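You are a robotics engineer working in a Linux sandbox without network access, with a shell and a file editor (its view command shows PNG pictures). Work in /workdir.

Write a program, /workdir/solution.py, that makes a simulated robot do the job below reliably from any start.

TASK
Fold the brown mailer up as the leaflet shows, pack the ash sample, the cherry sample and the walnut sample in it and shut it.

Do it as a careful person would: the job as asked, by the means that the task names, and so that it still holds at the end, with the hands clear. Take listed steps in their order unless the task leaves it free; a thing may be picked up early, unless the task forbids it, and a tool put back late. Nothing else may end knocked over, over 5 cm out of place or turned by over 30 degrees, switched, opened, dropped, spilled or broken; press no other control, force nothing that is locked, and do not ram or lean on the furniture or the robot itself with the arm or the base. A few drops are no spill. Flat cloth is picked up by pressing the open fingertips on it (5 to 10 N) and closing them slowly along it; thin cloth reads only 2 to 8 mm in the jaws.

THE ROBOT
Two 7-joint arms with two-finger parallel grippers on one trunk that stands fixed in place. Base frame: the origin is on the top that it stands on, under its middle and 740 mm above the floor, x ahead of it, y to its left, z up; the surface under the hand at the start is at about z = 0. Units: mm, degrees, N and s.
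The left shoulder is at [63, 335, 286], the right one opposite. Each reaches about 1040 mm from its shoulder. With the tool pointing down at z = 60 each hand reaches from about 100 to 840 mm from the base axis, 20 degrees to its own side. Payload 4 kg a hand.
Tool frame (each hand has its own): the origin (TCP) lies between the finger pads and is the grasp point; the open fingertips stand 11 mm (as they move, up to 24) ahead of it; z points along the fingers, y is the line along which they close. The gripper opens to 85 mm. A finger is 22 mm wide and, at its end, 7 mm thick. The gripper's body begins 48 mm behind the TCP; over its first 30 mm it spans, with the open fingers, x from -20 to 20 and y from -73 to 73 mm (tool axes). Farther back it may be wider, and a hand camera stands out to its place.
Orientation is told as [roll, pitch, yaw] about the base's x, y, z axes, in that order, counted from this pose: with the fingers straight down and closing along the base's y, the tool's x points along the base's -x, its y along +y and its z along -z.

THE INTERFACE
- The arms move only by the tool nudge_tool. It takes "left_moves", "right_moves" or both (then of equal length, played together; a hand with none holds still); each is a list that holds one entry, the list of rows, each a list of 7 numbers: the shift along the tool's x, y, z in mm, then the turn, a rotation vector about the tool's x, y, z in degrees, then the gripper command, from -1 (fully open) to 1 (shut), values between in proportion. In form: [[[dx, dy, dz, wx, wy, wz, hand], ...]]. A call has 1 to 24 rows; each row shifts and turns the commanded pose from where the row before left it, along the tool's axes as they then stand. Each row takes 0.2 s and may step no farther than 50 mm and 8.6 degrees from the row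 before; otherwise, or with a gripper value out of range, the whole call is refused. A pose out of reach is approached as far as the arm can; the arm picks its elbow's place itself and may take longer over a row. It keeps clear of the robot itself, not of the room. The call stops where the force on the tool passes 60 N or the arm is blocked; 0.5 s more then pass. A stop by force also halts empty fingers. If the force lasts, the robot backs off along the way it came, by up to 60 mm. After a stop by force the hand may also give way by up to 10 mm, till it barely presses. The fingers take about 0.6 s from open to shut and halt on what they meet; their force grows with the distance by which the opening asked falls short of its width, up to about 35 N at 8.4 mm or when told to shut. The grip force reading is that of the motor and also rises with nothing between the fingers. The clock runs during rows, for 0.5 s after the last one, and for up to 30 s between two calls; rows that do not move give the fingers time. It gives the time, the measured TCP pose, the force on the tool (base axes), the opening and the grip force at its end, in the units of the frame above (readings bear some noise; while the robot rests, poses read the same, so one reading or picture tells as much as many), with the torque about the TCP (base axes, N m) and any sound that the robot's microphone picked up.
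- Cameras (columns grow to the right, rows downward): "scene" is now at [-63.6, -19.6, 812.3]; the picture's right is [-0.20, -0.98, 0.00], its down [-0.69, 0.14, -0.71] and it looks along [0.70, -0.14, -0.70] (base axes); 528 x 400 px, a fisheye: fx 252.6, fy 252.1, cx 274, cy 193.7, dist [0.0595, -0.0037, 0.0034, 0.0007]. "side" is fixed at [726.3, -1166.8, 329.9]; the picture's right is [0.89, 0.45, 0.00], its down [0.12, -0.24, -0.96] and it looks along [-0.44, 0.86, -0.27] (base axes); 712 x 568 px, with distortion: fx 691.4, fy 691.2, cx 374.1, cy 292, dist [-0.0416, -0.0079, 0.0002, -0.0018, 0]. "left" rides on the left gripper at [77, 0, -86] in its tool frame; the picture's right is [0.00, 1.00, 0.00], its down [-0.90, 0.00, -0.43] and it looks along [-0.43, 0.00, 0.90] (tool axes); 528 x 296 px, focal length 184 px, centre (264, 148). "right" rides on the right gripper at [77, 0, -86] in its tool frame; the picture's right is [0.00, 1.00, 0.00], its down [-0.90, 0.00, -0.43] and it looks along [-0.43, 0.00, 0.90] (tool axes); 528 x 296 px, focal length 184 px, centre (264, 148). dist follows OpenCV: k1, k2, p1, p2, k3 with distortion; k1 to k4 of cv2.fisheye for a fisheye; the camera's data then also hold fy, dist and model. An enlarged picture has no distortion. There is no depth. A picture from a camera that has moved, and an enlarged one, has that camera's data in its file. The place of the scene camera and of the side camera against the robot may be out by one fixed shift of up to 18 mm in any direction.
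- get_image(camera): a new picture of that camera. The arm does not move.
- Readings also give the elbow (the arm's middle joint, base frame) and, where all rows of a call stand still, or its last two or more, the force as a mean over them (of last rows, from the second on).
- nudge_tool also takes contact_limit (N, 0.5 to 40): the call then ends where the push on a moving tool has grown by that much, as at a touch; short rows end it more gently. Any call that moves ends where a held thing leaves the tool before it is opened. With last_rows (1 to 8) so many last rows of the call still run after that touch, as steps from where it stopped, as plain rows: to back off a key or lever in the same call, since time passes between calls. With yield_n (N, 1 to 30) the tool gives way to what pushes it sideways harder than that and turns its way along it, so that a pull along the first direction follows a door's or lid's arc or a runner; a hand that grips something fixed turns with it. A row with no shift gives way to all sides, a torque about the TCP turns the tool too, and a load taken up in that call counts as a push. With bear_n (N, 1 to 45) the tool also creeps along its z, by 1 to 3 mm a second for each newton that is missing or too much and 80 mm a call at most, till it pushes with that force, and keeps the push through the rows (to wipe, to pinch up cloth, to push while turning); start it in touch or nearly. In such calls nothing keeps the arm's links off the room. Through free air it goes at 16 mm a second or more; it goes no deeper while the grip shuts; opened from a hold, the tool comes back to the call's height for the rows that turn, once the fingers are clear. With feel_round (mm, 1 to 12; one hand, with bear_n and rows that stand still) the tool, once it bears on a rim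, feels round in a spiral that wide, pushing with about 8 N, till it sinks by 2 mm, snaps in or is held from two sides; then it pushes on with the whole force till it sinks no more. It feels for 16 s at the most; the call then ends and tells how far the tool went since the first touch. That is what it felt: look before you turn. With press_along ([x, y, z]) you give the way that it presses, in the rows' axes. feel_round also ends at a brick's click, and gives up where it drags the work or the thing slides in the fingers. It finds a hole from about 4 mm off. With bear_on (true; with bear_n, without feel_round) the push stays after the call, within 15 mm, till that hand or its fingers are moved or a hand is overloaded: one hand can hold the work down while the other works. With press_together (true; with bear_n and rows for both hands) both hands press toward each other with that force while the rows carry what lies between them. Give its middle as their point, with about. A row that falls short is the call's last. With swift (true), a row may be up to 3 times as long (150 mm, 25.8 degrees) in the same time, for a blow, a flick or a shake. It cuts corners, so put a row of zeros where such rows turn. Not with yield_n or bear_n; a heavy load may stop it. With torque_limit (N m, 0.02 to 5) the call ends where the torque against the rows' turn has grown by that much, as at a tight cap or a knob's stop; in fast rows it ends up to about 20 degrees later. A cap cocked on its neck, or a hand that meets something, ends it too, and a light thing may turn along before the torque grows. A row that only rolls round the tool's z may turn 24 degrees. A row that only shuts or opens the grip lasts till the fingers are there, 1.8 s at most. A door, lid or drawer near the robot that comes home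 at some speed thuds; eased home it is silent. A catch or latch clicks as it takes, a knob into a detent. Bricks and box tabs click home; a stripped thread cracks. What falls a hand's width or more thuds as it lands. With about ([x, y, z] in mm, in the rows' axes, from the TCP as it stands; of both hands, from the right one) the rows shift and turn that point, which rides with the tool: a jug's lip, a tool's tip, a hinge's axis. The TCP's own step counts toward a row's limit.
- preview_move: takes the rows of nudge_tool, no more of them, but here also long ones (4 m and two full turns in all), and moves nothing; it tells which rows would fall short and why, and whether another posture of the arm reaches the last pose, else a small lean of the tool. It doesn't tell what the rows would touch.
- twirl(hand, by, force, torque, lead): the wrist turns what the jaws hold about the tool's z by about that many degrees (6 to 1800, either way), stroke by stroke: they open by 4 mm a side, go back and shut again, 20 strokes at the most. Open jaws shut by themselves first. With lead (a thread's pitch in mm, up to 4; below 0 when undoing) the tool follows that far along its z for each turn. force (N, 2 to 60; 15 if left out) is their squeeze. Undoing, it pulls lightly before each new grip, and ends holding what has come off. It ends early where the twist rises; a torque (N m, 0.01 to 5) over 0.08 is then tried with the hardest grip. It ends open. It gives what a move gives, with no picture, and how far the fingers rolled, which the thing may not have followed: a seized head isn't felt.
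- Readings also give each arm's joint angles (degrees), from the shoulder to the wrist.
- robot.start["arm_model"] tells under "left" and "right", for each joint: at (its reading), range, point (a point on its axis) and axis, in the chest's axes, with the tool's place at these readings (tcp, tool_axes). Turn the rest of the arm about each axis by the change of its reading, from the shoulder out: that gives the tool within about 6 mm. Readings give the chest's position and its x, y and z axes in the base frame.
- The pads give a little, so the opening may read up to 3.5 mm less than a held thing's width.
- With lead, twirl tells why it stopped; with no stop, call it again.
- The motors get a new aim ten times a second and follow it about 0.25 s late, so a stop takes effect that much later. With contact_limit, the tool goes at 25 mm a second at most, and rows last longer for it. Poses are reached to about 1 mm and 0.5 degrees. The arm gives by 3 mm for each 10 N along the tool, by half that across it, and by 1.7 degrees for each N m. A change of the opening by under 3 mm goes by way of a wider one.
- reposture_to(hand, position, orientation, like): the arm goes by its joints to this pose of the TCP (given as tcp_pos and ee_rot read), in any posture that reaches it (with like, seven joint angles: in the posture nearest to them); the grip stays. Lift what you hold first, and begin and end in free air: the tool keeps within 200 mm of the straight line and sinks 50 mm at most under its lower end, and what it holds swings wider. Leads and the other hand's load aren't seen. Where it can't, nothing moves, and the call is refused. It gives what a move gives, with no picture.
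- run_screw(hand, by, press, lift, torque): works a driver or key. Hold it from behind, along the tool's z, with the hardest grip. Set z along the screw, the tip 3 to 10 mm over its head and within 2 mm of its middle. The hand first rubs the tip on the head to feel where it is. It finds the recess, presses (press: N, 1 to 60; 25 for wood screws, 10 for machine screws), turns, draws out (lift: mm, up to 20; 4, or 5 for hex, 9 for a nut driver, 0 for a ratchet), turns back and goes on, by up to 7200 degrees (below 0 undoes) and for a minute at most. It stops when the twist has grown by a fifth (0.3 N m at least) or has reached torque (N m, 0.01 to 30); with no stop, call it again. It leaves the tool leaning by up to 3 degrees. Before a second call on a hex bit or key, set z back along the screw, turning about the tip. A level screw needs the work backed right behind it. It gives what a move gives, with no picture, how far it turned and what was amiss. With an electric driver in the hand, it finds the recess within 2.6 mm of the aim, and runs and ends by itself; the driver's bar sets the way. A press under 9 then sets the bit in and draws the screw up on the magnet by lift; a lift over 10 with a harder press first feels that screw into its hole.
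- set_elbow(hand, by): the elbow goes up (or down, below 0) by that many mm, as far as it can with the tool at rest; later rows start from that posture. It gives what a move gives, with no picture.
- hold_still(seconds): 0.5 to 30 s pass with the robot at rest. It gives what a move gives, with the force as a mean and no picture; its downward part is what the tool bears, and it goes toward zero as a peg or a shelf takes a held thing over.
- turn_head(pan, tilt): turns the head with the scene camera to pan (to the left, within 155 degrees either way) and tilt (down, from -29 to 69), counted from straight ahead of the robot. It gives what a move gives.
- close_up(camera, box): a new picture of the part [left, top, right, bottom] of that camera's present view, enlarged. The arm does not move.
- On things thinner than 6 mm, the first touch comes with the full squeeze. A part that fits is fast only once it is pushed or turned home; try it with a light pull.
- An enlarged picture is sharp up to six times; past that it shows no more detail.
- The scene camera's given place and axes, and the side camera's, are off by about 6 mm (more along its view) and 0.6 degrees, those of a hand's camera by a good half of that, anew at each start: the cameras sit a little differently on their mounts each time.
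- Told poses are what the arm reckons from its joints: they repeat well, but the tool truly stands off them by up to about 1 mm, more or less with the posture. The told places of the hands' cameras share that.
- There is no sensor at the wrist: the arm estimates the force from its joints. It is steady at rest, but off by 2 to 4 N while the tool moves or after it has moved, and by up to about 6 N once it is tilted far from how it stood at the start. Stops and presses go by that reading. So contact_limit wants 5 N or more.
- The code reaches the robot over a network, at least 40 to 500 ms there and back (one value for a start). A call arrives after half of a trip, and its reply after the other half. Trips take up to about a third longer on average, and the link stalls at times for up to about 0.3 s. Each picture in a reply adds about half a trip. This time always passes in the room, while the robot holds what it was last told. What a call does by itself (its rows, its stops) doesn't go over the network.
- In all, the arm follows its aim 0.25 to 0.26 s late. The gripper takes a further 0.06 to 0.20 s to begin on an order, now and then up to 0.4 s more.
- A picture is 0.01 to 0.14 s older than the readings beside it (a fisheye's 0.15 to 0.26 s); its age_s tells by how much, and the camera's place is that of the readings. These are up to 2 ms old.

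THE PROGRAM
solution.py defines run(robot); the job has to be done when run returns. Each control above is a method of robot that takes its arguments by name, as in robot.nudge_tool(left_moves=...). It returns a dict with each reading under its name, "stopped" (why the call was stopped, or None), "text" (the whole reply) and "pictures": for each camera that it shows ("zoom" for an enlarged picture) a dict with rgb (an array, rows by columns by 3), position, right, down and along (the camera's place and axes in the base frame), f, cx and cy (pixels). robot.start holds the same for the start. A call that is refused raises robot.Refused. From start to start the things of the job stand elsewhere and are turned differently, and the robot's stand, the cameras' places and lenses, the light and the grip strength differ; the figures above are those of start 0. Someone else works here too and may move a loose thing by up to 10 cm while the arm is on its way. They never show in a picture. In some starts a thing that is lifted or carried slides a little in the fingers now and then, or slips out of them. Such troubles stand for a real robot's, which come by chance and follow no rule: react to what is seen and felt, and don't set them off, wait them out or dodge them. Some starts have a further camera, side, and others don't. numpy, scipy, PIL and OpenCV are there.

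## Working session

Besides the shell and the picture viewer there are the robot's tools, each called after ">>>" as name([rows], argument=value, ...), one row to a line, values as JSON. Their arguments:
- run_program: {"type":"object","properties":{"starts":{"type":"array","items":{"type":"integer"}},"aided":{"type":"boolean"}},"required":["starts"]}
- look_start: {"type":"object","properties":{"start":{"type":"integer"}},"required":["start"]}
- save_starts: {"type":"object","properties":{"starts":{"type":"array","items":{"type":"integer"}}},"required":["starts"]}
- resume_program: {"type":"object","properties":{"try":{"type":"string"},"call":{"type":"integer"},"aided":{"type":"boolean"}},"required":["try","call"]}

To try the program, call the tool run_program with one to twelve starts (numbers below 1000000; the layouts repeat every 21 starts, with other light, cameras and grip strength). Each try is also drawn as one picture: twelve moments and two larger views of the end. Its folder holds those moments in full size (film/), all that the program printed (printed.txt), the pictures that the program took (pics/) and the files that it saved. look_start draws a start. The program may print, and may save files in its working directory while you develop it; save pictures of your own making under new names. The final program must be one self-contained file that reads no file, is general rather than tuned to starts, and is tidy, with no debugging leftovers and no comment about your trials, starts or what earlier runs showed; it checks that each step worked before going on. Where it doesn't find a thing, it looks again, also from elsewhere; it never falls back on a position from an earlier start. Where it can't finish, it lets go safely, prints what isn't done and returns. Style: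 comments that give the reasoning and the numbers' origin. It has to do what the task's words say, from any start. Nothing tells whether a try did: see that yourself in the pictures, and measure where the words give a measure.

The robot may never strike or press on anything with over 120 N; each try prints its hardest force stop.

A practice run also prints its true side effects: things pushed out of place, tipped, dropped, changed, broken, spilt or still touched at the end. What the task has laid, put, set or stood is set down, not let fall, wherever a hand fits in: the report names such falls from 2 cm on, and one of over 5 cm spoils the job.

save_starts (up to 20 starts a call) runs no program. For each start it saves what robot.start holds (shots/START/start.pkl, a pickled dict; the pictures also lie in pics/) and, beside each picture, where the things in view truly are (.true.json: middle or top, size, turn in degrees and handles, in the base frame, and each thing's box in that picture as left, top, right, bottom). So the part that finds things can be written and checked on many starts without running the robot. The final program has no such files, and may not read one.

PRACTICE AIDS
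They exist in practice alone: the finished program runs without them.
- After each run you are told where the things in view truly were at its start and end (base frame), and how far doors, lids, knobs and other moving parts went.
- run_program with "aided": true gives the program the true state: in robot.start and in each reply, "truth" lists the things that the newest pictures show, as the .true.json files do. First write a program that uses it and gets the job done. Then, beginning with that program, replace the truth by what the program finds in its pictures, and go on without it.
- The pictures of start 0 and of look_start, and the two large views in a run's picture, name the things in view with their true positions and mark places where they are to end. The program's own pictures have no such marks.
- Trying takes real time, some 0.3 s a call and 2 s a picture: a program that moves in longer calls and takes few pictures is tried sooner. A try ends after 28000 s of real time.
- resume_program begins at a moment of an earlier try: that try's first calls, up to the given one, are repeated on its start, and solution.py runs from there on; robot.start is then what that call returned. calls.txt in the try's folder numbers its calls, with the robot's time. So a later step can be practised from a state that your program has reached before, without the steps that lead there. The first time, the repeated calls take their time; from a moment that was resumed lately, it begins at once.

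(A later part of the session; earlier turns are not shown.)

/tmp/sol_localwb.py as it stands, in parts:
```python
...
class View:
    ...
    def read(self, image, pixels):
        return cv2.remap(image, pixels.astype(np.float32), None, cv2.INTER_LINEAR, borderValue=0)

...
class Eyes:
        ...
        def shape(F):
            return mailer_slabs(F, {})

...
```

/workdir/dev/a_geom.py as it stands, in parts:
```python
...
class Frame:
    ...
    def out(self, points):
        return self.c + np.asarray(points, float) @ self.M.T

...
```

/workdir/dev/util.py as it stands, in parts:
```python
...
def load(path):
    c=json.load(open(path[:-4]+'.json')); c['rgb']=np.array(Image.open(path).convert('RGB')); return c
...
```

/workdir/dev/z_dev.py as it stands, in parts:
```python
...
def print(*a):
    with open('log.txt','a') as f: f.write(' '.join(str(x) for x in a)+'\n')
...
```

View /workdir/runs/070_start165/film.png

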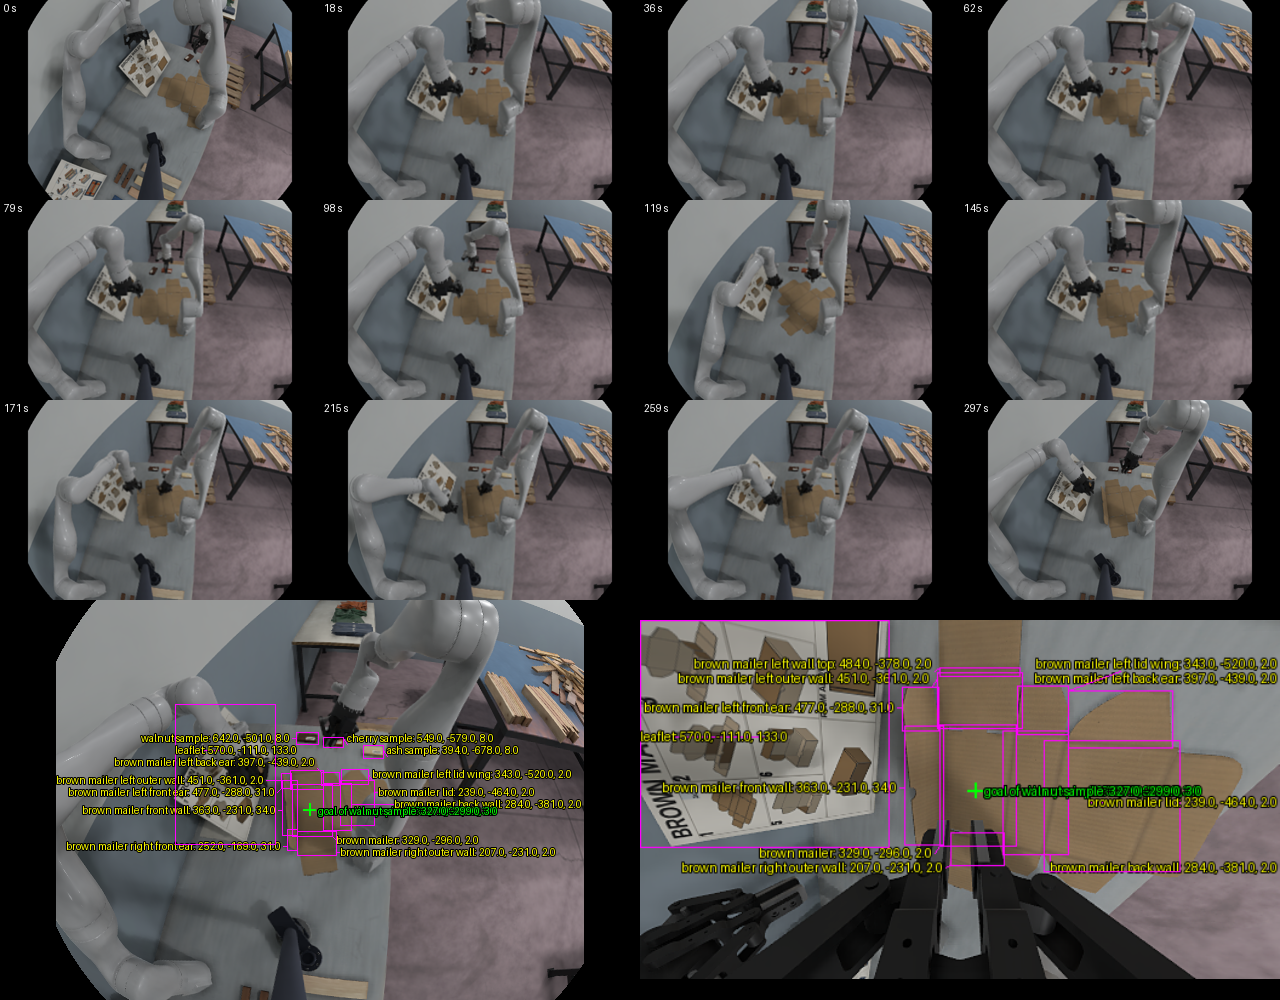

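```bash
cd /workdir; head -60 runs/070_start165/log.txt | cut -c1-200; sed -n 120,160p runs/070_start165/calls.txt | cut -c1-220
```

```text
VARIANT 0
survey #9 t19 q0.95/379 at -121 464 -35.0  | err 1.2 1.0 -0.0 
survey #14 t23 q0.95/397 at -122 463 -35.0  | err 0.2 0.4 -0.0 
survey #19 t26 q0.96/310 at -122 464 -35.0  | err 0.5 0.5 -0.0 
    locate ash sure 0.73 share 1.00
   sample ash #26 -203 735 127 off 4 err 1.8
    locate cherry sure 0.83 share 1.00
   sample cherry #31 -18 799 98 off 4 err 0.7
    locate walnut sure 0.84 share 1.00
   sample walnut #36 97 782 121 off 2 err 1.0
    locate ash sure 0.90 share 1.00
   sample ash #38 -203 735 127 off 1 err 1.1
    locate ash sure 0.85 share 1.00
   sample ash #40 -203 736 126 off 1 err 1.6
gripped #43 t43 r 253.9 -127.4 26.6 F 1.1 1.1 2.0 w47.9
    locate ash sure 0.90 share 1.00
   sample ash #46 -201 736 128 off 2 err 1.0
    locate ash sure 0.90 share 1.00
   sample ash #48 -201 736 128 off 1 err 1.6
    locate ash sure 0.84 share 1.00
   sample ash #50 -201 736 128 off 1 err 1.3
gripped #53 t53 r 254.6 -125.2 25.5 F 1.2 -0.4 0.9 w47.9
down #56 t58 r 276.4 -128.2 25.6 F -0.2 -0.5 4.9 w47.9
    locate ash sure 0.84 share 1.00
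   sample ash #59 -199 758 45 off 1 err 1.5
    locate cherry sure 0.74 share 1.00
   sample cherry #61 -18 799 98 off 0 err 0.9
    locate cherry sure 0.82 share 1.00
   sample cherry #63 -18 799 98 off 1 err 0.3
gripped #66 t73 r 348.5 43.2 25.9 F 0.4 0.4 0.9 w47.9
down #69 t79 r 347.0 42.3 26.1 F 0.2 0.8 2.8 w47.9
    locate cherry sure 0.77 share 1.00
   sample cherry #72 -20 798 45 off 0 err 1.1
    locate walnut sure 0.80 share 0.97
   sample walnut #74 98 781 121 off 1 err 1.8
    locate walnut sure 0.82 share 0.89
   sample walnut #76 98 781 121 off 0 err 1.5
gripped #79 t92 r 351.3 161.1 26.2 F 0.2 0.8 1.3 w47.9
down #82 t98 r 378.3 159.0 26.1 F -0.5 -1.8 4.5 w47.9
    locate walnut sure 0.74 share 1.00
   sample walnut #85 100 808 45 off 0 err 0.6
bring_into_place #91 t108 q0.96/384 at -122 463 -35.0  | err 0.2 0.4 -0.0 
  caged #93 t113 l -103.5 250.5 23.3 F -2.9 2.9 3.0 w0.0 | r 129.1 135.0 23.7 F 4.2 1.2 3.9 w0.0
  moved #94 t117 l 107.8 271.0 24.7 F -2.4 0.4 4.0 w0.0 | r 149.1 15.0 24.0 F 3.7 4.6 6.5 w0.0
   plan -89 416 -90 (('tuck', -1), ('wing', 1)) 9
steer #98 t118 q0.85/306 at -105 420 -85.9  | err -0.0 -0.2 0.1 
  caged #100 t124 l -169.0 -76.3 23.5 F -2.6 -0.3 3.8 w0.0 | r 105.0 255.7 23.8 F 2.7 2.6 4.8 w0.0
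  moved #102 t131 l -74.0 263.5 25.3 F -3.0 1.3 4.1 w0.0 | r 147.4 -98.4 25.5 F 2.2 1.6 4.0 w0.0
   plan -5 427 165 (('front', -1), ('tuck', 1)) 16
steer #106 t132 q0.95/287 at -7 428 167.9  | err 0.6 -1.0 -0.1 
  caged #108 t137 l 171.5 -72.4 23.3 F 2.4 -4.2 6.8 w0.0 | r -172.7 73.8 23.8 F -3.6 3.8 4.2 w0.0
  moved #109 t139 l 110.7 -141.9 23.5 F 3.3 1.2 4.9 w0.0 | r -170.5 92.8 23.8 F -0.1 -1.9 6.3 w0.0
   plan 30 440 150 (('front', 1), ('back', -1)) 4
steer #113 t140 q0.86/256 at 26 440 151.4  | err 0.4 -0.2 0.4 
steer #119 t145 q0.94/420 at 26 440 151.4  | err 0.1 -0.1 0.4 
press jolts 0 #123 t152 r -74.9 61.4 24.6 F 0.1 2.1 30.0 w0.0
edge give 8.8 shift 0.0 #126 t157 l -71.1 -105.6 22.6 F 2.9 -12.8 4.6 w52.4
lifted give 0.1 #127 t162 l -69.9 -50.0 85.6 F 0.1 -1.7 -0.5 w50.3
   FAKE jolt
raise_walls #132 t164 q0.90/378 at 26 441 151.3 fro=22 +frea=-0 -frea=0 | err 0.3 -1.0 0.3 fro:22 -frea:0
120 147.4 s nudge_tool
121 149.0 s nudge_tool
122 150.2 s nudge_tool
123 151.6 s nudge_tool
124 153.4 s nudge_tool
125 155.4 s nudge_tool
126 157.2 s nudge_tool
127 162.2 s nudge_tool
128 163.5 s nudge_tool
129 163.6 s close_up
130 163.7 s get_image
131 163.8 s get_image
132 164.0 s close_up
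133 165.9 s nudge_tool
134 166.9 s nudge_tool
135 168.1 s nudge_tool
136 169.7 s nudge_tool
137 170.9 s nudge_tool
138 172.3 s nudge_tool
139 174.6 s nudge_tool
140 176.6 s nudge_tool
141 178.4 s nudge_tool
142 179.1 s nudge_tool
143 180.4 s nudge_tool
144 184.8 s nudge_tool
145 186.8 s nudge_tool
146 188.7 s nudge_tool
147 192.2 s nudge_tool
148 193.0 s nudge_tool
149 193.8 s nudge_tool
150 203.4 s hold_still
151 205.6 s nudge_tool
152 206.3 s nudge_tool
153 207.3 s nudge_tool
154 207.4 s close_up
155 207.5 s get_image
156 207.7 s get_image
157 209.7 s nudge_tool
158 211.4 s nudge_tool
159 212.6 s nudge_tool
160 214.0 s nudge_tool
```

```bash
cd /workdir; for d in runs/*; do f=$d/log.txt; [ -f $f ] || continue; l=$(grep -m1 -E "raise_walls.*fro=" $f | sed -E 's/.*(fro=[0-9-]+).*\| err [^f]*(fro:[0-9-]+)?.*/\1 \2/'); [ -n "$l" ] && echo -n "$(basename $d) $l; "; done; echo; cat dev/y_stub.py; cat /tmp/y_stub_plain.py; cat dev/z_dev.py | head -120
```

```text
058_start0 fro=86 fro:85; 058_start2 fro=86 fro:85; 058_start3 fro=86 fro:85; 058_start4 fro=86 fro:85; 058_start5 fro=86 fro:85; 058_start6 fro=86 fro:85; 061_start1 fro=85 fro:84; 061_start11 fro=85 fro:84; 061_start12 fro=87 fro:86; 061_start13 fro=85 fro:84; 061_start14 fro=85 fro:85; 061_start15 fro=86 fro:85; 061_start18 fro=86 fro:85; 061_start4 fro=86 fro:85; 061_start5 fro=86 fro:86; 061_start6 fro=86 fro:86; 061_start7 fro=86 fro:85; 061_start8 fro=81 fro:80; 066_start104 fro=85 fro:85; 066_start111 fro=86 fro:85; 066_start124 fro=86 fro:86; 066_start133 fro=86 fro:85; 066_start140 fro=85 fro:85; 066_start143 fro=86 fro:86; 066_start146 fro=86 fro:85; 066_start158 fro=85 fro:85; 066_start25 fro=86 fro:85; 067_start111 fro=85 fro:85; 067_start124 fro=87 fro:86; 067_start131 fro=86 fro:85; 067_start140 fro=67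 fro:67; 067_start6 fro=86 fro:85; 067_start9 fro=85 fro:84; 070_start131 fro=85 fro:85; 070_start160 fro=85 fro:85; 070_start162 fro=86 fro:85; 070_start165 fro=22 fro:22; 070_start169 fro=87 fro:85; 070_start172 fro=37 fro:38; 070_start176 fro=86 fro:85; 070_start2 fro=86 fro:86; 


import pickle, os, time, sys
NAMES={'front':'front wall','back':'back wall','lid':'lid','tuck':'tuck flap'}
for _sd,_n in((1,'right'),(-1,'left')):
    for _a,_b in(('front ear','front ear'),('back ear','back ear'),('wing','lid wing'),('outer','outer wall'),('top','wall top'),('inner','inner wall')): NAMES[_a,_sd]=_n+' '+_b
def short(k): return k[:3] if isinstance(k,str) else '-+'[k[1]>0]+''.join(w[:2] for w in k[0].split())
def caller():
    f=sys._getframe(2); n=[]
    while f and len(n)<2:
        if f.f_code.co_name not in('look','fold','<lambda>','find_blank'): n.append(f.f_code.co_name)
        f=f.f_back
    return n[0]
class Spy(Eyes):
    k=0
    def dump(s,tag,**more):
        b=s.rig; s.k+=1
        pickle.dump(dict(pics=b.kept[:],truth=dict(b.truth),B=s.B and (s.B.c,s.B.yaw),angles=dict(s.angles),fixes=dict(s.fixes),table=vars(s.table),**more),open(f'v{s.k:03d}_{tag}.pkl','wb')); b.kept.clear()
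    def tell(s,tag,B,changed=()):
        b=s.rig; t=b.truth.get('brown mailer'); o=f"{tag} #{b.ncall} t{b.now['clock']:.0f} q{s.report[0]:.2f}/{s.report[1]}"
        if B is None: return print(o,'LOST')
        o+=f' at {B.c@BACK:.0f} {B.c@ALONG:.0f} {B.yaw:.1f} '+' '.join(f'{short(k)}={s.angles[k]:.0f}' for k in changed)
        if t:
            T=Frame(t['centre'],t['yaw']); d=T.local(B.c); o+=f' | err {d[0]:.1f} {d[1]:.1f} {wrap(B.yaw-T.yaw):.1f} '
            o+=' '.join(f"{short(k)}:{b.truth['brown mailer '+n]['now']:.0f}" for k,n in NAMES.items() if 'brown mailer '+n in b.truth and 'brown mailer '+n in b.fresh and (k in changed or abs(b.truth['brown mailer '+n]['now']-s.angles.get(k,0))>4.5))
        b.B=B; print(o)
    def blank(s,guess=None):
        B=super().blank(guess); s.tell(caller(),B); s.dump('blank',guess=guess and (guess.c,guess.yaw)); return B
    def mailer(s,guess=None,changed=None):
        g=guess or s.B; before=dict(s.angles); B=super().mailer(guess,changed); s.tell(caller(),B,changed or ()); s.dump('mailer',guess=(g.c,g.yaw),changed=changed,before=before); return B
    def sample(s,n,reach):
        was=s.samples[n]; S=super().sample(n,reach); t=s.rig.truth.get(n+' sample')
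        print('   sample',n,f'#{s.rig.ncall}',S and f'{S.c@BACK:.0f} {S.c@ALONG:.0f} {S.yaw:.0f} off {np.linalg.norm(S.c-was.c):.0f}',(S and t and 'err %.1f'%np.linalg.norm(S.c[:2]-t['centre'][:2])) or ''); s.dump('sample_'+n,was=was.c,reach=reach); return S
    def contents(s):
        c=super().contents(); print('   contents',{n:s.B.local(S.c)[:2].round().tolist()+[round((S.yaw-s.B.yaw)%180)] for n,S in c.items()},[s.B.local(s.rig.truth[n+' sample']['centre']).round().tolist() for n in c if n+' sample' in s.rig.truth]); s.dump('contents'); return c
class Stub(Eyes):
    inside={}
    def true(s,n): t=s.rig.robot.tr[n]; return Frame(t['centre'],t['yaw'])
    def view(s,*a): return []
    def blank(s,guess=None): return s.mailer(guess or s.true('brown mailer'))
    def mailer(s,guess=None,changed=None):
        s.B=guess or s.B; s.rig.expect(box=s.B); s.angles={**s.angles,**(changed or {})}; s.rig.say(caller(),q=True); return s.B
    def seek(s,n): s.samples[n]=s.true(n+' sample'); return s.samples[n]
    def sample(s,n,reach): print('sample',n,round(s.samples[n].c@BACK),round(s.samples[n].c@ALONG)); return s.samples[n]
    def contents(s): return {n:Frame(s.B(u,5),s.B.yaw+90) for n,u in zip(WOODS,(54,-54,0))}
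def main(b):
    b.look=lambda *a,**k:None
    if type(b.robot).__name__=='Mock':
        globals()['survey_table']=lambda v:Table(225,float(os.environ.get('END',955)))
        b.width=lambda h:48 if h=='right' and (b.carrying or sys._getframe(1).f_code.co_name=='grasp') else 9.3 if sys._getframe(1).f_code.co_name=='shift' else Rig.width(b,h)
        b.force=lambda h:vec(0,0,(37-b.aim[h][0][2])*(1.3 if h=='left' else 3))
        return do(b,Stub(b))
    k=variant(); print('VARIANT',k)
    if k<2: b.fakes=0b1010101
    e=Spy(b); do(b,e); print('table',vars(e.table),'fixes',{k:v.round(1).tolist() for k,v in e.fixes.items()})


import pickle, os, time, sys
NAMES={'front':'front wall','back':'back wall','lid':'lid','tuck':'tuck flap'}
for _sd,_n in((1,'right'),(-1,'left')):
    for _a,_b in(('front ear','front ear'),('back ear','back ear'),('wing','lid wing'),('outer','outer wall'),('top','wall top'),('inner','inner wall')): NAMES[_a,_sd]=_n+' '+_b
def short(k): return k[:3] if isinstance(k,str) else '-+'[k[1]>0]+''.join(w[:2] for w in k[0].split())
def caller():
    f=sys._getframe(2); n=[]
    while f and len(n)<2:
        if f.f_code.co_name not in('look','fold','<lambda>','find_blank'): n.append(f.f_code.co_name)
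        f=f.f_back
    return n[0]
class Spy(Eyes):
    k=0
    def dump(s,tag,**more):
        b=s.rig; s.k+=1
        pickle.dump(dict(pics=b.kept[:],truth=dict(b.truth),B=s.B and (s.B.c,s.B.yaw),angles=dict(s.angles),fixes=dict(s.fixes),table=vars(s.table),**more),open(f'v{s.k:03d}_{tag}.pkl','wb')); b.kept.clear()
    def tell(s,tag,B,changed=()):
        b=s.rig; t=b.truth.get('brown mailer'); o=f"{tag} #{b.ncall} t{b.now['clock']:.0f} q{s.report[0]:.2f}/{s.report[1]}"
        if B is None: return print(o,'LOST')
        o+=f' at {B.c@BACK:.0f} {B.c@ALONG:.0f} {B.yaw:.1f} '+' '.join(f'{short(k)}={s.angles[k]:.0f}' for k in changed)
        if t:
            T=Frame(t['centre'],t['yaw']); d=T.local(B.c); o+=f' | err {d[0]:.1f} {d[1]:.1f} {wrap(B.yaw-T.yaw):.1f} '
            o+=' '.join(f"{short(k)}:{b.truth['brown mailer '+n]['now']:.0f}" for k,n in NAMES.items() if 'brown mailer '+n in b.truth and 'brown mailer '+n in b.fresh and (k in changed or abs(b.truth['brown mailer '+n]['now']-s.angles.get(k,0))>4.5))
        b.B=B; print(o)
    def blank(s,guess=None):
        B=super().blank(guess); s.tell(caller(),B); s.dump('blank',guess=guess and (guess.c,guess.yaw)); return B
    def mailer(s,guess=None,changed=None):
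        g=guess or s.B; before=dict(s.angles); B=super().mailer(guess,changed); s.tell(caller(),B,changed or ()); s.dump('mailer',guess=(g.c,g.yaw),changed=changed,before=before); return B
    def sample(s,n,reach):
        was=s.samples[n]; S=super().sample(n,reach); t=s.rig.truth.get(n+' sample')
        print('   sample',n,f'#{s.rig.ncall}',S and f'{S.c@BACK:.0f} {S.c@ALONG:.0f} {S.yaw:.0f} off {np.linalg.norm(S.c-was.c):.0f}',(S and t and 'err %.1f'%np.linalg.norm(S.c[:2]-t['centre'][:2])) or ''); s.dump('sample_'+n,was=was.c,reach=reach); return S
    def contents(s):
        c=super().contents(); print('   contents',{n:s.B.local(S.c)[:2].round().tolist()+[round((S.yaw-s.B.yaw)%180)] for n,S in c.items()},[s.B.local(s.rig.truth[n+' sample']['centre']).round().tolist() for n in c if n+' sample' in s.rig.truth]); s.dump('contents'); return c
class Stub(Eyes):
    inside={}
    def true(s,n): t=s.rig.robot.tr[n]; return Frame(t['centre'],t['yaw'])
    def view(s,*a): return []
    def blank(s,guess=None): return s.mailer(guess or s.true('brown mailer'))
    def mailer(s,guess=None,changed=None):
        s.B=guess or s.B; s.rig.expect(box=s.B); s.angles={**s.angles,**(changed or {})}; s.rig.say(caller(),q=True); return s.B
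    def seek(s,n): s.samples[n]=s.true(n+' sample'); return s.samples[n]
    def sample(s,n,reach): print('sample',n,round(s.samples[n].c@BACK),round(s.samples[n].c@ALONG)); return s.samples[n]
    def contents(s): return {n:Frame(s.B(u,5),s.B.yaw+90) for n,u in zip(WOODS,(54,-54,0))}
def main(b):
    b.look=lambda *a,**k:None
    if type(b.robot).__name__=='Mock':
        globals()['survey_table']=lambda v:Table(225,float(os.environ.get('END',955)))
        b.width=lambda h:48 if h=='right' and (b.carrying or sys._getframe(1).f_code.co_name=='grasp') else 9.3 if sys._getframe(1).f_code.co_name=='shift' else Rig.width(b,h)
        b.force=lambda h:vec(0,0,(37-b.aim[h][0][2])*(1.3 if h=='left' else 3))
        return do(b,Stub(b))
    e=Spy(b); do(b,e); print('table',vars(e.table),'fixes',{k:v.round(1).tolist() for k,v in e.fixes.items()})
import os, traceback, builtins
from PIL import Image
def variant():
    for k in range(100):
        try: os.close(os.open(f'/tmp/var_{RUNID}_{k}',os.O_CREAT|os.O_EXCL)); return k
        except FileExistsError: pass
def print(*a):
    with open('log.txt','a') as f: f.write(' '.join(str(x) for x in a)+'\n')
def dproject(cam,P):
    d=np.asarray(P,float)-np.array(cam['position'])
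    x=d@np.array(cam['right']); y=d@np.array(cam['down']); z=d@np.array(cam['along'])
    a,b=x/z,y/z
    if cam.get('model')=='fisheye':
        r=np.hypot(x,y)+1e-9; th=np.arctan2(r,z); k=cam['dist']
        td=th*(1+k[0]*th**2+k[1]*th**4+k[2]*th**6+k[3]*th**8)
        a,b=x/r*td,y/r*td
    return cam['cx']+cam['f']*a,cam['cy']+cam.get('fy',cam['f'])*b
class Dev(Rig):
    def __init__(s,robot):
        s.truth={}; s.n=0; s.cams={}; s.B=None; s.ncall=0
        super().__init__(robot); s.note(robot.start)
    def note(s,r):
        if r.get('truth'): s.fresh=[t['name'] for t in r['truth']]
        for t in (r.get('truth') or []): s.truth[t['name']]=t
    def call(s,control,**a):
        r=super().call(control,**a); s.note(r); s.ncall+=1
        if r.get('stopped') or 'out of reach' in r['text']: print('   STOP #%d'%s.ncall,control,r.get('stopped'),r['text'][max(0,r['text'].find('out of reach')-80):][:200].replace('\n',' ') if 'out of reach' in r['text'] else '')
        for l in r['text'].split('\n'):
            if any(w in l.lower() for w in('click','thud','sound','crack','hear')): print('   SOUND',l[:150])
        return r
    kept=[]
    fakes=0
    def fake(s,hand):
        if s.fakes&1: s.jolts+=1; print('   FAKE jolt')
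        s.fakes>>=1
    def press(s,hand,*a):
        super().press(hand,*a); s.say('press jolts %d'%s.jolts,[hand])
    def keep(s,camera,p):
        if type(s.robot).__name__!='Mock': s.kept.append(dict(camera=camera,pic={k:v for k,v in p.items() if k!='rgb'},png=cv2.imencode('.png',p['rgb'])[1].tobytes(),now={k:v for k,v in s.now.items() if k not in('pictures','truth')}))
    def say(s,tag,hands=HANDS,q=False):
        f=lambda v:' '.join(f'{x:.1f}' for x in v)
        B=s.B or Frame((0,0),0)
        print(tag,f"#{s.ncall} t{s.now['clock']:.0f}",' | '.join(f"{h[0]} {f(B.local(s.pose(h)[0]))} F {f(s.force(h)@B.M)} w{s.width(h):.1f}"+(f" q{np.round(s.now[h+'_joint angles']).astype(int).tolist()}" if q else '') for h in hands))
    def save(s,c,tag):
        s.n+=1
        im=c['rgb'].copy(); cv2.putText(im,tag,(4,16),0,.55,(255,255,0),2)
        Image.fromarray(im).save(f's{s.n:02d}_{tag}.png')
        import pickle; pickle.dump(dict(cam={k:v for k,v in c.items() if k!='rgb'},poses={h:(*s.pose(h),s.width(h)) for h in HANDS},truth=dict(s.truth)),open(f's{s.n:02d}_{tag}.pkl','wb'))
    def pic(s,cam,tag=None):
        c=s.call('get_image',camera=cam)['pictures'][cam]
        if tag: s.save(c,tag)
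        return c
    def look(s,tag,at=(0,0,60),half=260,cam='side'):
        if cam not in s.cams: s.cams[cam]=s.robot.start.get('pictures',{}).get(cam) or s.pic(cam)
        c=s.cams[cam]; P=s.B(*at)
        u,v=dproject(c,P); k=c['f']*half/np.linalg.norm(P-c['position'])
        H,W=c['rgb'].shape[:2]
        box=[int(max(0,u-k)),int(max(0,v-k*H/W)),int(min(W,u+k)),int(min(H,v+k*H/W))]
        z=s.call('close_up',camera=cam,box=box)['pictures']['zoom']
        s.save(z,tag); s.angles(tag)
    def angles(s,tag=''):
        if 'brown mailer' not in s.truth: return
        ab=lambda n:''.join(w[0].upper() if w in('left','right') else w[:3] for w in n.split()[2:] if w not in('wall','flap'))
        m=s.truth['brown mailer']; d=s.B.local(vec(*m['centre']))
        print('  >',tag,' '.join(f"{ab(n)}={t['now']:.{int(getattr(s,'fine',0) and any(k in n for k in('top','inner','outer')))}f}"+('' if n in s.fresh else '?') for n,t in s.truth.items() if 'now' in t and abs(t['now'])>1.5),f"| box {d[0]:.0f} {d[1]:.0f} {d[2]:.0f} yaw {wrap(m['yaw']-s.B.yaw):.0f} tilt {m['tilt']}")
    def expect(s,skip=(),**a):
        if 'box' in a:
            s.B=a['box']
            if type(s.robot).__name__=='Mock': s.robot.setbox(a['box'])
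        elif type(s.robot).__name__=='Mock': s.robot.expect(skip,a)
    def truebox(s,expect=None):
        if expect is not None:
            s.B=expect
            if type(s.robot).__name__=='Mock': s.robot.setbox(expect)
            s.look('box')
        t=s.truth['brown mailer']; s.B=Frame(t['centre'],t['yaw']); return s.B
def run(robot):
    try: main(Dev(robot))
    except Exception: print(traceback.format_exc()[-900:])
np.set_printoptions(precision=1,suppress=True)
```

```bash
cd /workdir; grep -E "raise_walls|close_side |bend_wing|shut|short|lifted|edge" runs/061_start8/log.txt | cut -c1-190 | head -60; echo; grep -E "raise_walls|close_side |bend_wing|shut" runs/061_start18/log.txt | cut -c1-190 | head -40
```

```text
edge give 9.2 shift 0.0 #90 t121 l -70.5 -106.0 23.0 F 2.0 -7.7 5.0 w51.3
lifted give 0.1 #91 t126 l -69.1 -49.9 85.6 F -0.4 0.7 0.3 w50.0
short 1.8 #94 t134 l 53.6 -26.5 58.9 F 0.1 -0.4 5.7 w0.0
short 0.8 #95 t135 l 53.7 -25.7 58.3 F 1.9 -0.7 6.4 w0.0
raise_walls #102 t149 q0.93/284 at 18 441 154.0 fro=81 +frea=-1 -frea=-1 | err -0.4 0.2 0.0 fro:80 +frea:-1 -frea:-1
edge give 8.0 shift 0.0 #108 t165 r -55.4 289.7 23.6 F 0.4 14.4 0.4 w51.6
lifted give 6.3 #109 t169 r -56.5 251.9 81.0 F 0.9 9.2 8.5 w51.3
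short 10.5 #116 t189 r -71.0 40.4 52.3 F 1.3 10.5 15.1 w0.0
short 3.8 #117 t190 r -70.8 37.4 48.1 F 0.7 15.1 23.3 w0.0
short -1.2 #118 t191 r -71.1 35.5 44.8 F 0.0 12.9 22.9 w0.0
raise_walls #123 t204 q0.96/358 at 17 444 154.2 bac=85 lid=-41 tuc=27 +baea=-33 -baea=-31 | err 0.9 0.2 0.2 bac:85 lid:-40 tuc:26 -baea:-33
close_side #132 t214 q0.95/263 at 17 445 154.1  | err 0.3 0.4 0.1 
short -1.2 #136 t228 r -76.2 25.6 37.3 F 0.7 -1.1 -0.3 w0.0
close_side #141 t240 q0.96/218 at 17 446 154.1 -baea=90 bac=80 | err -0.4 0.6 0.1 bac:81 -baea:91
short 1.2 #146 t255 r -79.6 -27.5 37.8 F 0.4 0.6 0.0 w0.0
close_side #151 t268 q0.91/229 at 16 447 154.2 -frea=90 fro=76 | err 0.2 0.5 0.2 fro:75 -frea:88
edge give 7.7 shift 0.0 #153 t274 r -221.8 1.1 24.2 F -11.9 -0.7 -0.2 w51.3
lifted give 4.9 #154 t279 r -178.9 1.3 87.5 F -4.2 0.3 6.3 w50.5
close_side #164 t299 q0.95/221 at 16 447 154.2 -ou=90 -to=10 -in=127 | err 0.3 0.1 0.2 -ou:90 -to:16 -in:118
close_side #208 t377 q0.93/240 at 19 542 118.7  | err -0.3 0.9 -0.3 
short 1.8 #212 t389 l 76.4 23.3 37.2 F -0.6 1.6 1.6 w0.0
short -1.8 #213 t390 l 75.6 25.8 37.7 F 0.2 2.4 1.2 w0.0
close_side #218 t402 q0.94/193 at 19 542 118.8 +baea=90 bac=84 | err -0.7 0.3 -0.2 bac:85 +baea:92
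short 0.5 #223 t417 l 79.4 -28.0 37.6 F -1.9 2.2 2.5 w0.0
close_side #228 t430 q0.90/225 at 19 543 118.7 +frea=90 fro=84 | err 0.4 0.7 -0.3 fro:85 +frea:90
edge give 7.0 shift 0.0 #231 t437 l 221.1 -0.6 23.1 F 11.3 -0.7 8.0 w52.4
lifted give 1.0 #232 t442 l 175.3 -0.5 84.6 F -1.3 0.1 1.7 w50.8
close_side #242 t461 q0.97/111 at 20 543 119.0 +ou=90 +to=10 +in=127 | err -0.4 -0.0 0.0 +ou:89 +to:9 +in:132
bend_wing #371 t657 q0.97/334 at 21 557 119.0  | err -0.7 -0.5 0.0 +to:90
bend_wing #380 t673 q0.98/356 at 22 557 119.2 -wi=51 lid=-39 | err -0.2 0.3 0.2 lid:-40 +to:90 -wi:51
bend_wing #389 t699 q0.97/403 at 22 556 119.4 -wi=91 lid=-6 | err 0.3 0.1 0.4 lid:-8 -wi:91
bend_wing #409 t726 q0.95/390 at -36 534 42.7  | err 1.6 -0.5 0.7 
bend_wing #418 t740 q0.94/342 at -36 534 42.2 +wi=51 lid=-16 | err 1.4 0.3 0.2 lid:-17 +wi:51
bend_wing #428 t770 q0.93/353 at -30 543 47.6 +wi=92 lid=-6 | err 2.1 -1.3 0.6 lid:-8 +wi:92
shut #442 t789 q0.92/560 at 30 620 89.2  | err 0.8 -0.0 0.2 
shut #448 t794 q0.88/454 at 28 623 88.9  | err 0.9 0.7 -0.1 
shut #457 t808 q0.90/365 at 25 627 88.5 tuc=53 lid=-20 | err 0.1 -0.4 0.5 lid:-19 tuc:52
shut #467 t838 r -15.4 -35.1 210.9 F -0.0 1.0 -1.1 w85.3
shut #470 t838 q0.95/376 at 25 628 88.4 lid=94 tuc=84 | err 0.3 -0.7 0.4 lid:98 tuc:81
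shut #476 t847 q0.95/495 at 26 627 88.5  | err 0.9 -0.1 0.5 lid:98
The mailer is folded, packed and shut.

raise_walls #149 t260 q0.95/313 at 25 441 151.1 fro=86 +frea=-7 -frea=-7 | err 0.6 0.3 0.1 fro:85 +frea:-7 -frea:-7
raise_walls #170 t319 q0.94/342 at 28 443 151.2 bac=82 lid=-39 tuc=16 +baea=-21 -baea=-23 | err 0.3 0.5 0.2 bac:82 lid:-37 tuc:12 -baea:-21
close_side #179 t332 q0.89/264 at 28 444 151.1  | err -0.6 0.8 0.1 
close_side #188 t360 q0.92/233 at 27 445 151.1 -baea=90 bac=76 | err 0.3 1.6 0.1 bac:76 -baea:89
close_side #199 t392 q0.91/257 at 28 446 151.2 -frea=90 fro=79 | err -0.4 0.9 0.2 fro:80 -frea:90
close_side #212 t424 q0.94/224 at 27 447 151.3 -ou=90 -to=10 -in=127 | err -0.3 0.3 0.3 -ou:90 -to:15 -in:121
close_side #250 t499 q0.80/204 at 19 543 118.4  | err -0.0 0.9 -0.6 
close_side #260 t527 q0.92/196 at 19 544 118.5 +baea=90 bac=84 | err -0.2 1.4 -0.5 bac:85 +baea:92
close_side #270 t558 q0.93/270 at 20 544 118.8 +frea=90 fro=84 | err -0.6 0.9 -0.2 fro:85 +frea:90
close_side #284 t593 q0.96/158 at 20 546 119.0 +ou=90 +to=10 +in=127 | err -0.2 1.2 0.0 +ou:89 +to:9 +in:131
bend_wing #416 t823 q0.94/313 at 21 557 119.0  | err -1.1 0.2 -0.0 +to:90
bend_wing #425 t844 q0.95/338 at 22 557 119.0 -wi=51 lid=-37 | err 0.1 1.0 0.0 lid:-37 -wi:52
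bend_wing #434 t873 q0.95/409 at 23 557 119.2 -wi=90 lid=-6 | err 0.2 -0.1 0.2 lid:-8 -wi:91
bend_wing #454 t903 q0.92/392 at -35 535 42.7  | err 0.4 -0.2 0.7 
bend_wing #463 t920 q0.95/350 at -36 534 42.6 +wi=52 lid=-15 | err -0.1 0.1 0.6 lid:-17 +wi:52
bend_wing #473 t953 q0.95/382 at -29 543 47.3 +wi=90 lid=-6 | err 1.4 -0.5 0.3 lid:-8 +wi:91
shut #487 t975 q0.95/527 at 29 620 89.8  | err -0.4 0.3 -0.2 
shut #493 t983 q0.92/432 at 27 623 89.5  | err 0.2 0.3 0.5 
shut #502 t1000 q0.96/413 at 26 624 89.3 tuc=53 lid=-20 | err -0.6 1.5 0.3 lid:-21 tuc:53
shut #512 t1033 r -15.7 -36.2 211.1 F -0.2 1.8 0.9 w85.2
shut #515 t1033 q0.97/371 at 26 625 89.2 lid=96 tuc=84 | err -0.8 0.8 0.2 lid:97 tuc:82
shut #521 t1045 q0.97/438 at 26 625 89.2  | err -0.6 0.6 0.2 
The mailer is folded, packed and shut.
```

```bash
cd /workdir; python3 - <<'E'
import glob,re
for f in sorted(glob.glob('runs/0[5-7]*/log.txt')):
    L=open(f).read().split('\n'); out=[]
    for i,l in enumerate(L):
        if l.startswith('   contents'):
            out.append(' '.join('%s/%s'%re.findall(r'sure (\S+) share (\S+)',x)[0] for x in L[i-3:i] if 'locate' in x))
    if out: print(f[5:-8],' | '.join(out))
E
```

```text
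058_start0 0.79/0.72 0.20/0.00 0.20/0.00 | 0.79/0.75 0.84/0.86 0.20/0.00 | 0.80/0.75 0.82/0.83 0.71/0.58 | 0.80/0.75 0.80/0.83 0.76/0.81
058_start2 0.80/0.81 -0.03/0.00 -0.03/0.00 | 0.80/0.78 0.88/0.89 0.02/0.00 | 0.79/0.78 0.89/0.94 0.01/0.00 | 0.81/0.75 0.88/0.86 0.73/0.58 | 0.81/0.81 0.88/1.00 0.77/0.67
058_start3 0.80/0.78 0.18/0.00 0.17/0.00 | 0.80/0.75 0.83/0.86 0.17/0.00 | 0.81/0.78 0.83/0.86 0.82/0.69 | 0.81/0.81 0.83/0.78 0.82/0.67
061_start1 0.82/0.81 0.14/0.00 0.14/0.00 | 0.81/0.81 0.14/0.00 0.14/0.00 | 0.81/0.78 0.88/1.00 0.14/0.00 | 0.83/0.81 0.87/1.00 0.79/0.78 | 0.83/0.81 0.87/1.00 0.78/0.75
061_start11 0.75/0.53 0.24/0.17 0.24/0.17 | 0.76/0.56 0.86/0.81 0.29/0.00 | 0.71/0.50 0.80/0.86 0.81/0.92 | 0.71/0.50 0.82/0.83 0.81/0.94
061_start12 0.77/0.78 0.24/0.20 0.24/0.20 | 0.77/0.78 0.82/0.83 0.25/0.00 | 0.81/0.75 0.83/0.78 0.80/0.67 | 0.81/0.75 0.83/0.83 0.80/0.67
061_start13 0.79/0.78 0.19/0.00 0.18/0.00 | 0.80/0.81 0.84/0.86 0.17/0.00 | 0.81/0.75 0.84/0.86 0.74/0.47 | 0.81/0.75 0.85/0.86 0.75/0.67
061_start14 0.81/0.81 0.27/0.00 0.27/0.00 | 0.81/0.81 0.87/0.86 0.24/0.00 | 0.83/0.81 0.86/0.86 0.75/0.67 | 0.84/0.81 0.86/0.86 0.77/0.64
061_start15 0.79/0.75 0.18/0.00 0.17/0.00 | 0.79/0.75 0.88/1.00 0.15/0.00 | 0.80/0.75 0.84/0.97 0.81/1.00 | 0.81/0.75 0.84/0.94 0.81/1.00
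061_start18 0.79/0.78 0.10/0.00 0.10/0.00 | 0.79/0.78 0.86/0.86 0.10/0.00 | 0.80/0.81 0.87/0.89 0.72/0.69 | 0.80/0.78 0.88/1.00 0.71/0.67
061_start4 0.77/0.75 0.09/0.00 0.09/0.00 | 0.76/0.78 0.85/0.86 0.05/0.00 | 0.77/0.72 0.83/0.86 0.80/0.92 | 0.77/0.75 0.84/0.89 0.80/1.00
061_start5 0.80/0.78 0.13/0.00 0.12/0.00 | 0.80/0.78 0.86/0.86 0.09/0.00 | 0.80/0.81 0.83/0.81 0.82/0.97 | 0.80/0.78 0.81/0.86 0.82/0.97
061_start6 0.81/0.81 0.10/0.00 0.10/0.00 | 0.82/0.81 0.07/0.00 0.07/0.00 | 0.81/0.78 0.88/0.81 0.06/0.00 | 0.80/0.81 0.86/0.75 0.82/0.69 | 0.79/0.78 0.86/0.78 0.81/0.64
061_start7 0.79/0.78 0.21/0.00 0.21/0.00 | 0.79/0.78 0.86/0.86 0.21/0.00 | 0.78/0.75 0.88/0.83 0.75/0.58 | 0.78/0.75 0.88/0.86 0.73/0.64
061_start8 0.77/0.64 0.16/0.00 0.15/0.00 | 0.77/0.58 0.87/1.00 0.19/0.00 | 0.77/0.44 0.84/0.89 0.82/0.94 | 0.77/0.44 0.85/1.00 0.82/0.94
066_start104 0.58/0.36 0.19/0.00 0.19/0.00 | 0.59/0.42 0.90/0.97 0.17/0.00 | 0.84/0.78 0.91/0.97 0.71/0.67
066_start111 0.37/0.25 0.11/0.00 0.10/0.00
066_start133 0.59/0.42 0.15/0.00 0.14/0.00 | 0.57/0.31 0.92/1.00 0.13/0.00 | 0.83/0.81 0.90/1.00 0.63/0.47
066_start143 0.80/0.75 0.19/0.00 0.19/0.00 | 0.80/0.75 0.86/0.86 0.19/0.00 | 0.83/0.78 0.87/0.86 0.67/0.44
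066_start146 0.75/0.78 0.13/0.00 0.12/0.00 | 0.65/0.50 0.88/0.81 0.11/0.00 | 0.79/0.75 0.85/0.83 0.76/0.75
066_start158 0.77/0.56 0.20/0.00 0.20/0.00 | 0.77/0.72 0.90/1.00 0.22/0.00 | 0.73/0.50 0.88/1.00 0.72/0.69
066_start25 0.64/0.44 0.08/0.00 0.07/0.00 | 0.64/0.47 0.89/0.89 0.04/0.00 | 0.82/0.78 0.89/0.89 0.73/0.61
067_start111 0.25/0.25 0.11/0.00 0.11/0.00 | 0.80/0.81 0.09/0.00 0.09/0.00 | 0.80/0.78 0.91/0.97 0.11/0.00 | 0.82/0.78 0.90/0.94 0.69/0.47
067_start124 0.76/0.47 0.17/0.00 0.17/0.00 | 0.76/0.53 0.90/1.00 0.17/0.00 | 0.77/0.50 0.90/1.00 0.67/0.53
067_start140 0.80/0.75 0.27/1.00 0.27/1.00 | 0.80/0.78 0.89/1.00 0.25/0.00 | 0.84/0.81 0.88/0.86 0.68/0.56
067_start6 0.81/0.81 0.09/0.00 0.09/0.00 | 0.80/0.78 0.08/0.00 0.08/0.00 | 0.80/0.78 0.90/0.97 0.06/0.00 | 0.80/0.78 0.88/1.00 0.74/0.64
067_start9 0.80/0.78 0.07/0.00 0.07/0.00 | 0.79/0.78 0.87/0.92 0.05/0.00 | 0.82/0.81 0.87/0.83 0.76/0.67
069_start111 0.79/0.78 0.13/0.00 0.13/0.00 | 0.79/0.75 0.12/0.00 0.12/0.00 | 0.79/0.75 0.91/1.00 0.13/0.00 | 0.82/0.81 0.91/1.00 0.67/0.39
070_start131 0.57/0.25 0.21/0.00 0.21/0.00 | 0.57/0.25 0.90/0.97 0.20/0.00 | 0.84/0.81 0.91/0.97 0.78/0.75
070_start160 0.78/0.78 0.05/0.08 0.05/0.08 | 0.79/0.75 0.83/0.86 0.07/0.00 | 0.84/0.81 0.85/0.86 0.68/0.50
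070_start162 0.72/0.61 0.02/0.00 0.02/0.00 | 0.71/0.61 0.87/0.86 0.06/0.00 | 0.73/0.58 0.87/0.86 0.76/0.86
070_start169 0.80/0.81 0.06/0.00 0.06/0.00 | 0.79/0.81 0.88/0.83 0.07/0.00 | 0.80/0.81 0.89/0.97 0.67/0.58
070_start172 0.70/0.64 0.14/0.00 0.14/0.00 | 0.77/0.81 0.89/0.97 0.11/0.00 | 0.83/0.81 0.89/0.97 0.76/0.72
070_start176 0.34/0.33 0.14/0.00 0.14/0.00 | 0.75/0.81 0.15/0.00 0.15/0.00 | 0.80/0.81 0.89/0.97 0.14/0.00 | 0.81/0.81 0.89/0.97 0.70/0.53
070_start2 0.47/0.44 -0.00/0.00 -0.00/0.00 | 0.49/0.47 -0.00/0.08 -0.00/0.08 | 0.45/0.47 0.00/0.00 0.00/0.00 | 0.47/0.47 -0.01/0.00 -0.01/0.00 | 0.44/0.31 -0.02/0.00 -0.02/0.00
```

```bash
cd /workdir; cat > /tmp/cont.py <<'E'
import glob,pickle,cv2,numpy as np,sys
ims=[]
for d,k in (('070_start2',0),('070_start131',0),('066_start104',0),('070_start176',0),('066_start111',0),('066_start133',1),('066_start25',0),('070_start160',2),('070_start162',1)):
    f=sorted(glob.glob(f'runs/{d}/v*_contents.pkl'))[k]; D=pickle.load(open(f,'rb'))
    im=cv2.imdecode(np.frombuffer(D['pics'][-1]['png'],np.uint8),1)[...,::-1]
    im=cv2.resize(im,(420,int(420*im.shape[0]/im.shape[1]))); im=np.pad(im,((0,max(0,340-im.shape[0])),(0,0),(0,0)))[:340].copy()
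    cv2.putText(im,d,(4,16),0,.55,(0,255,255),2); ims.append(im)
cv2.imwrite('/tmp/c.png',np.vstack([np.hstack(ims[i:i+3]) for i in (0,3,6)]))
E
python3 /tmp/cont.py; ls *.py
```

```text
dry.py
fin.py
sh.py
show_truth.py
solution.py
```

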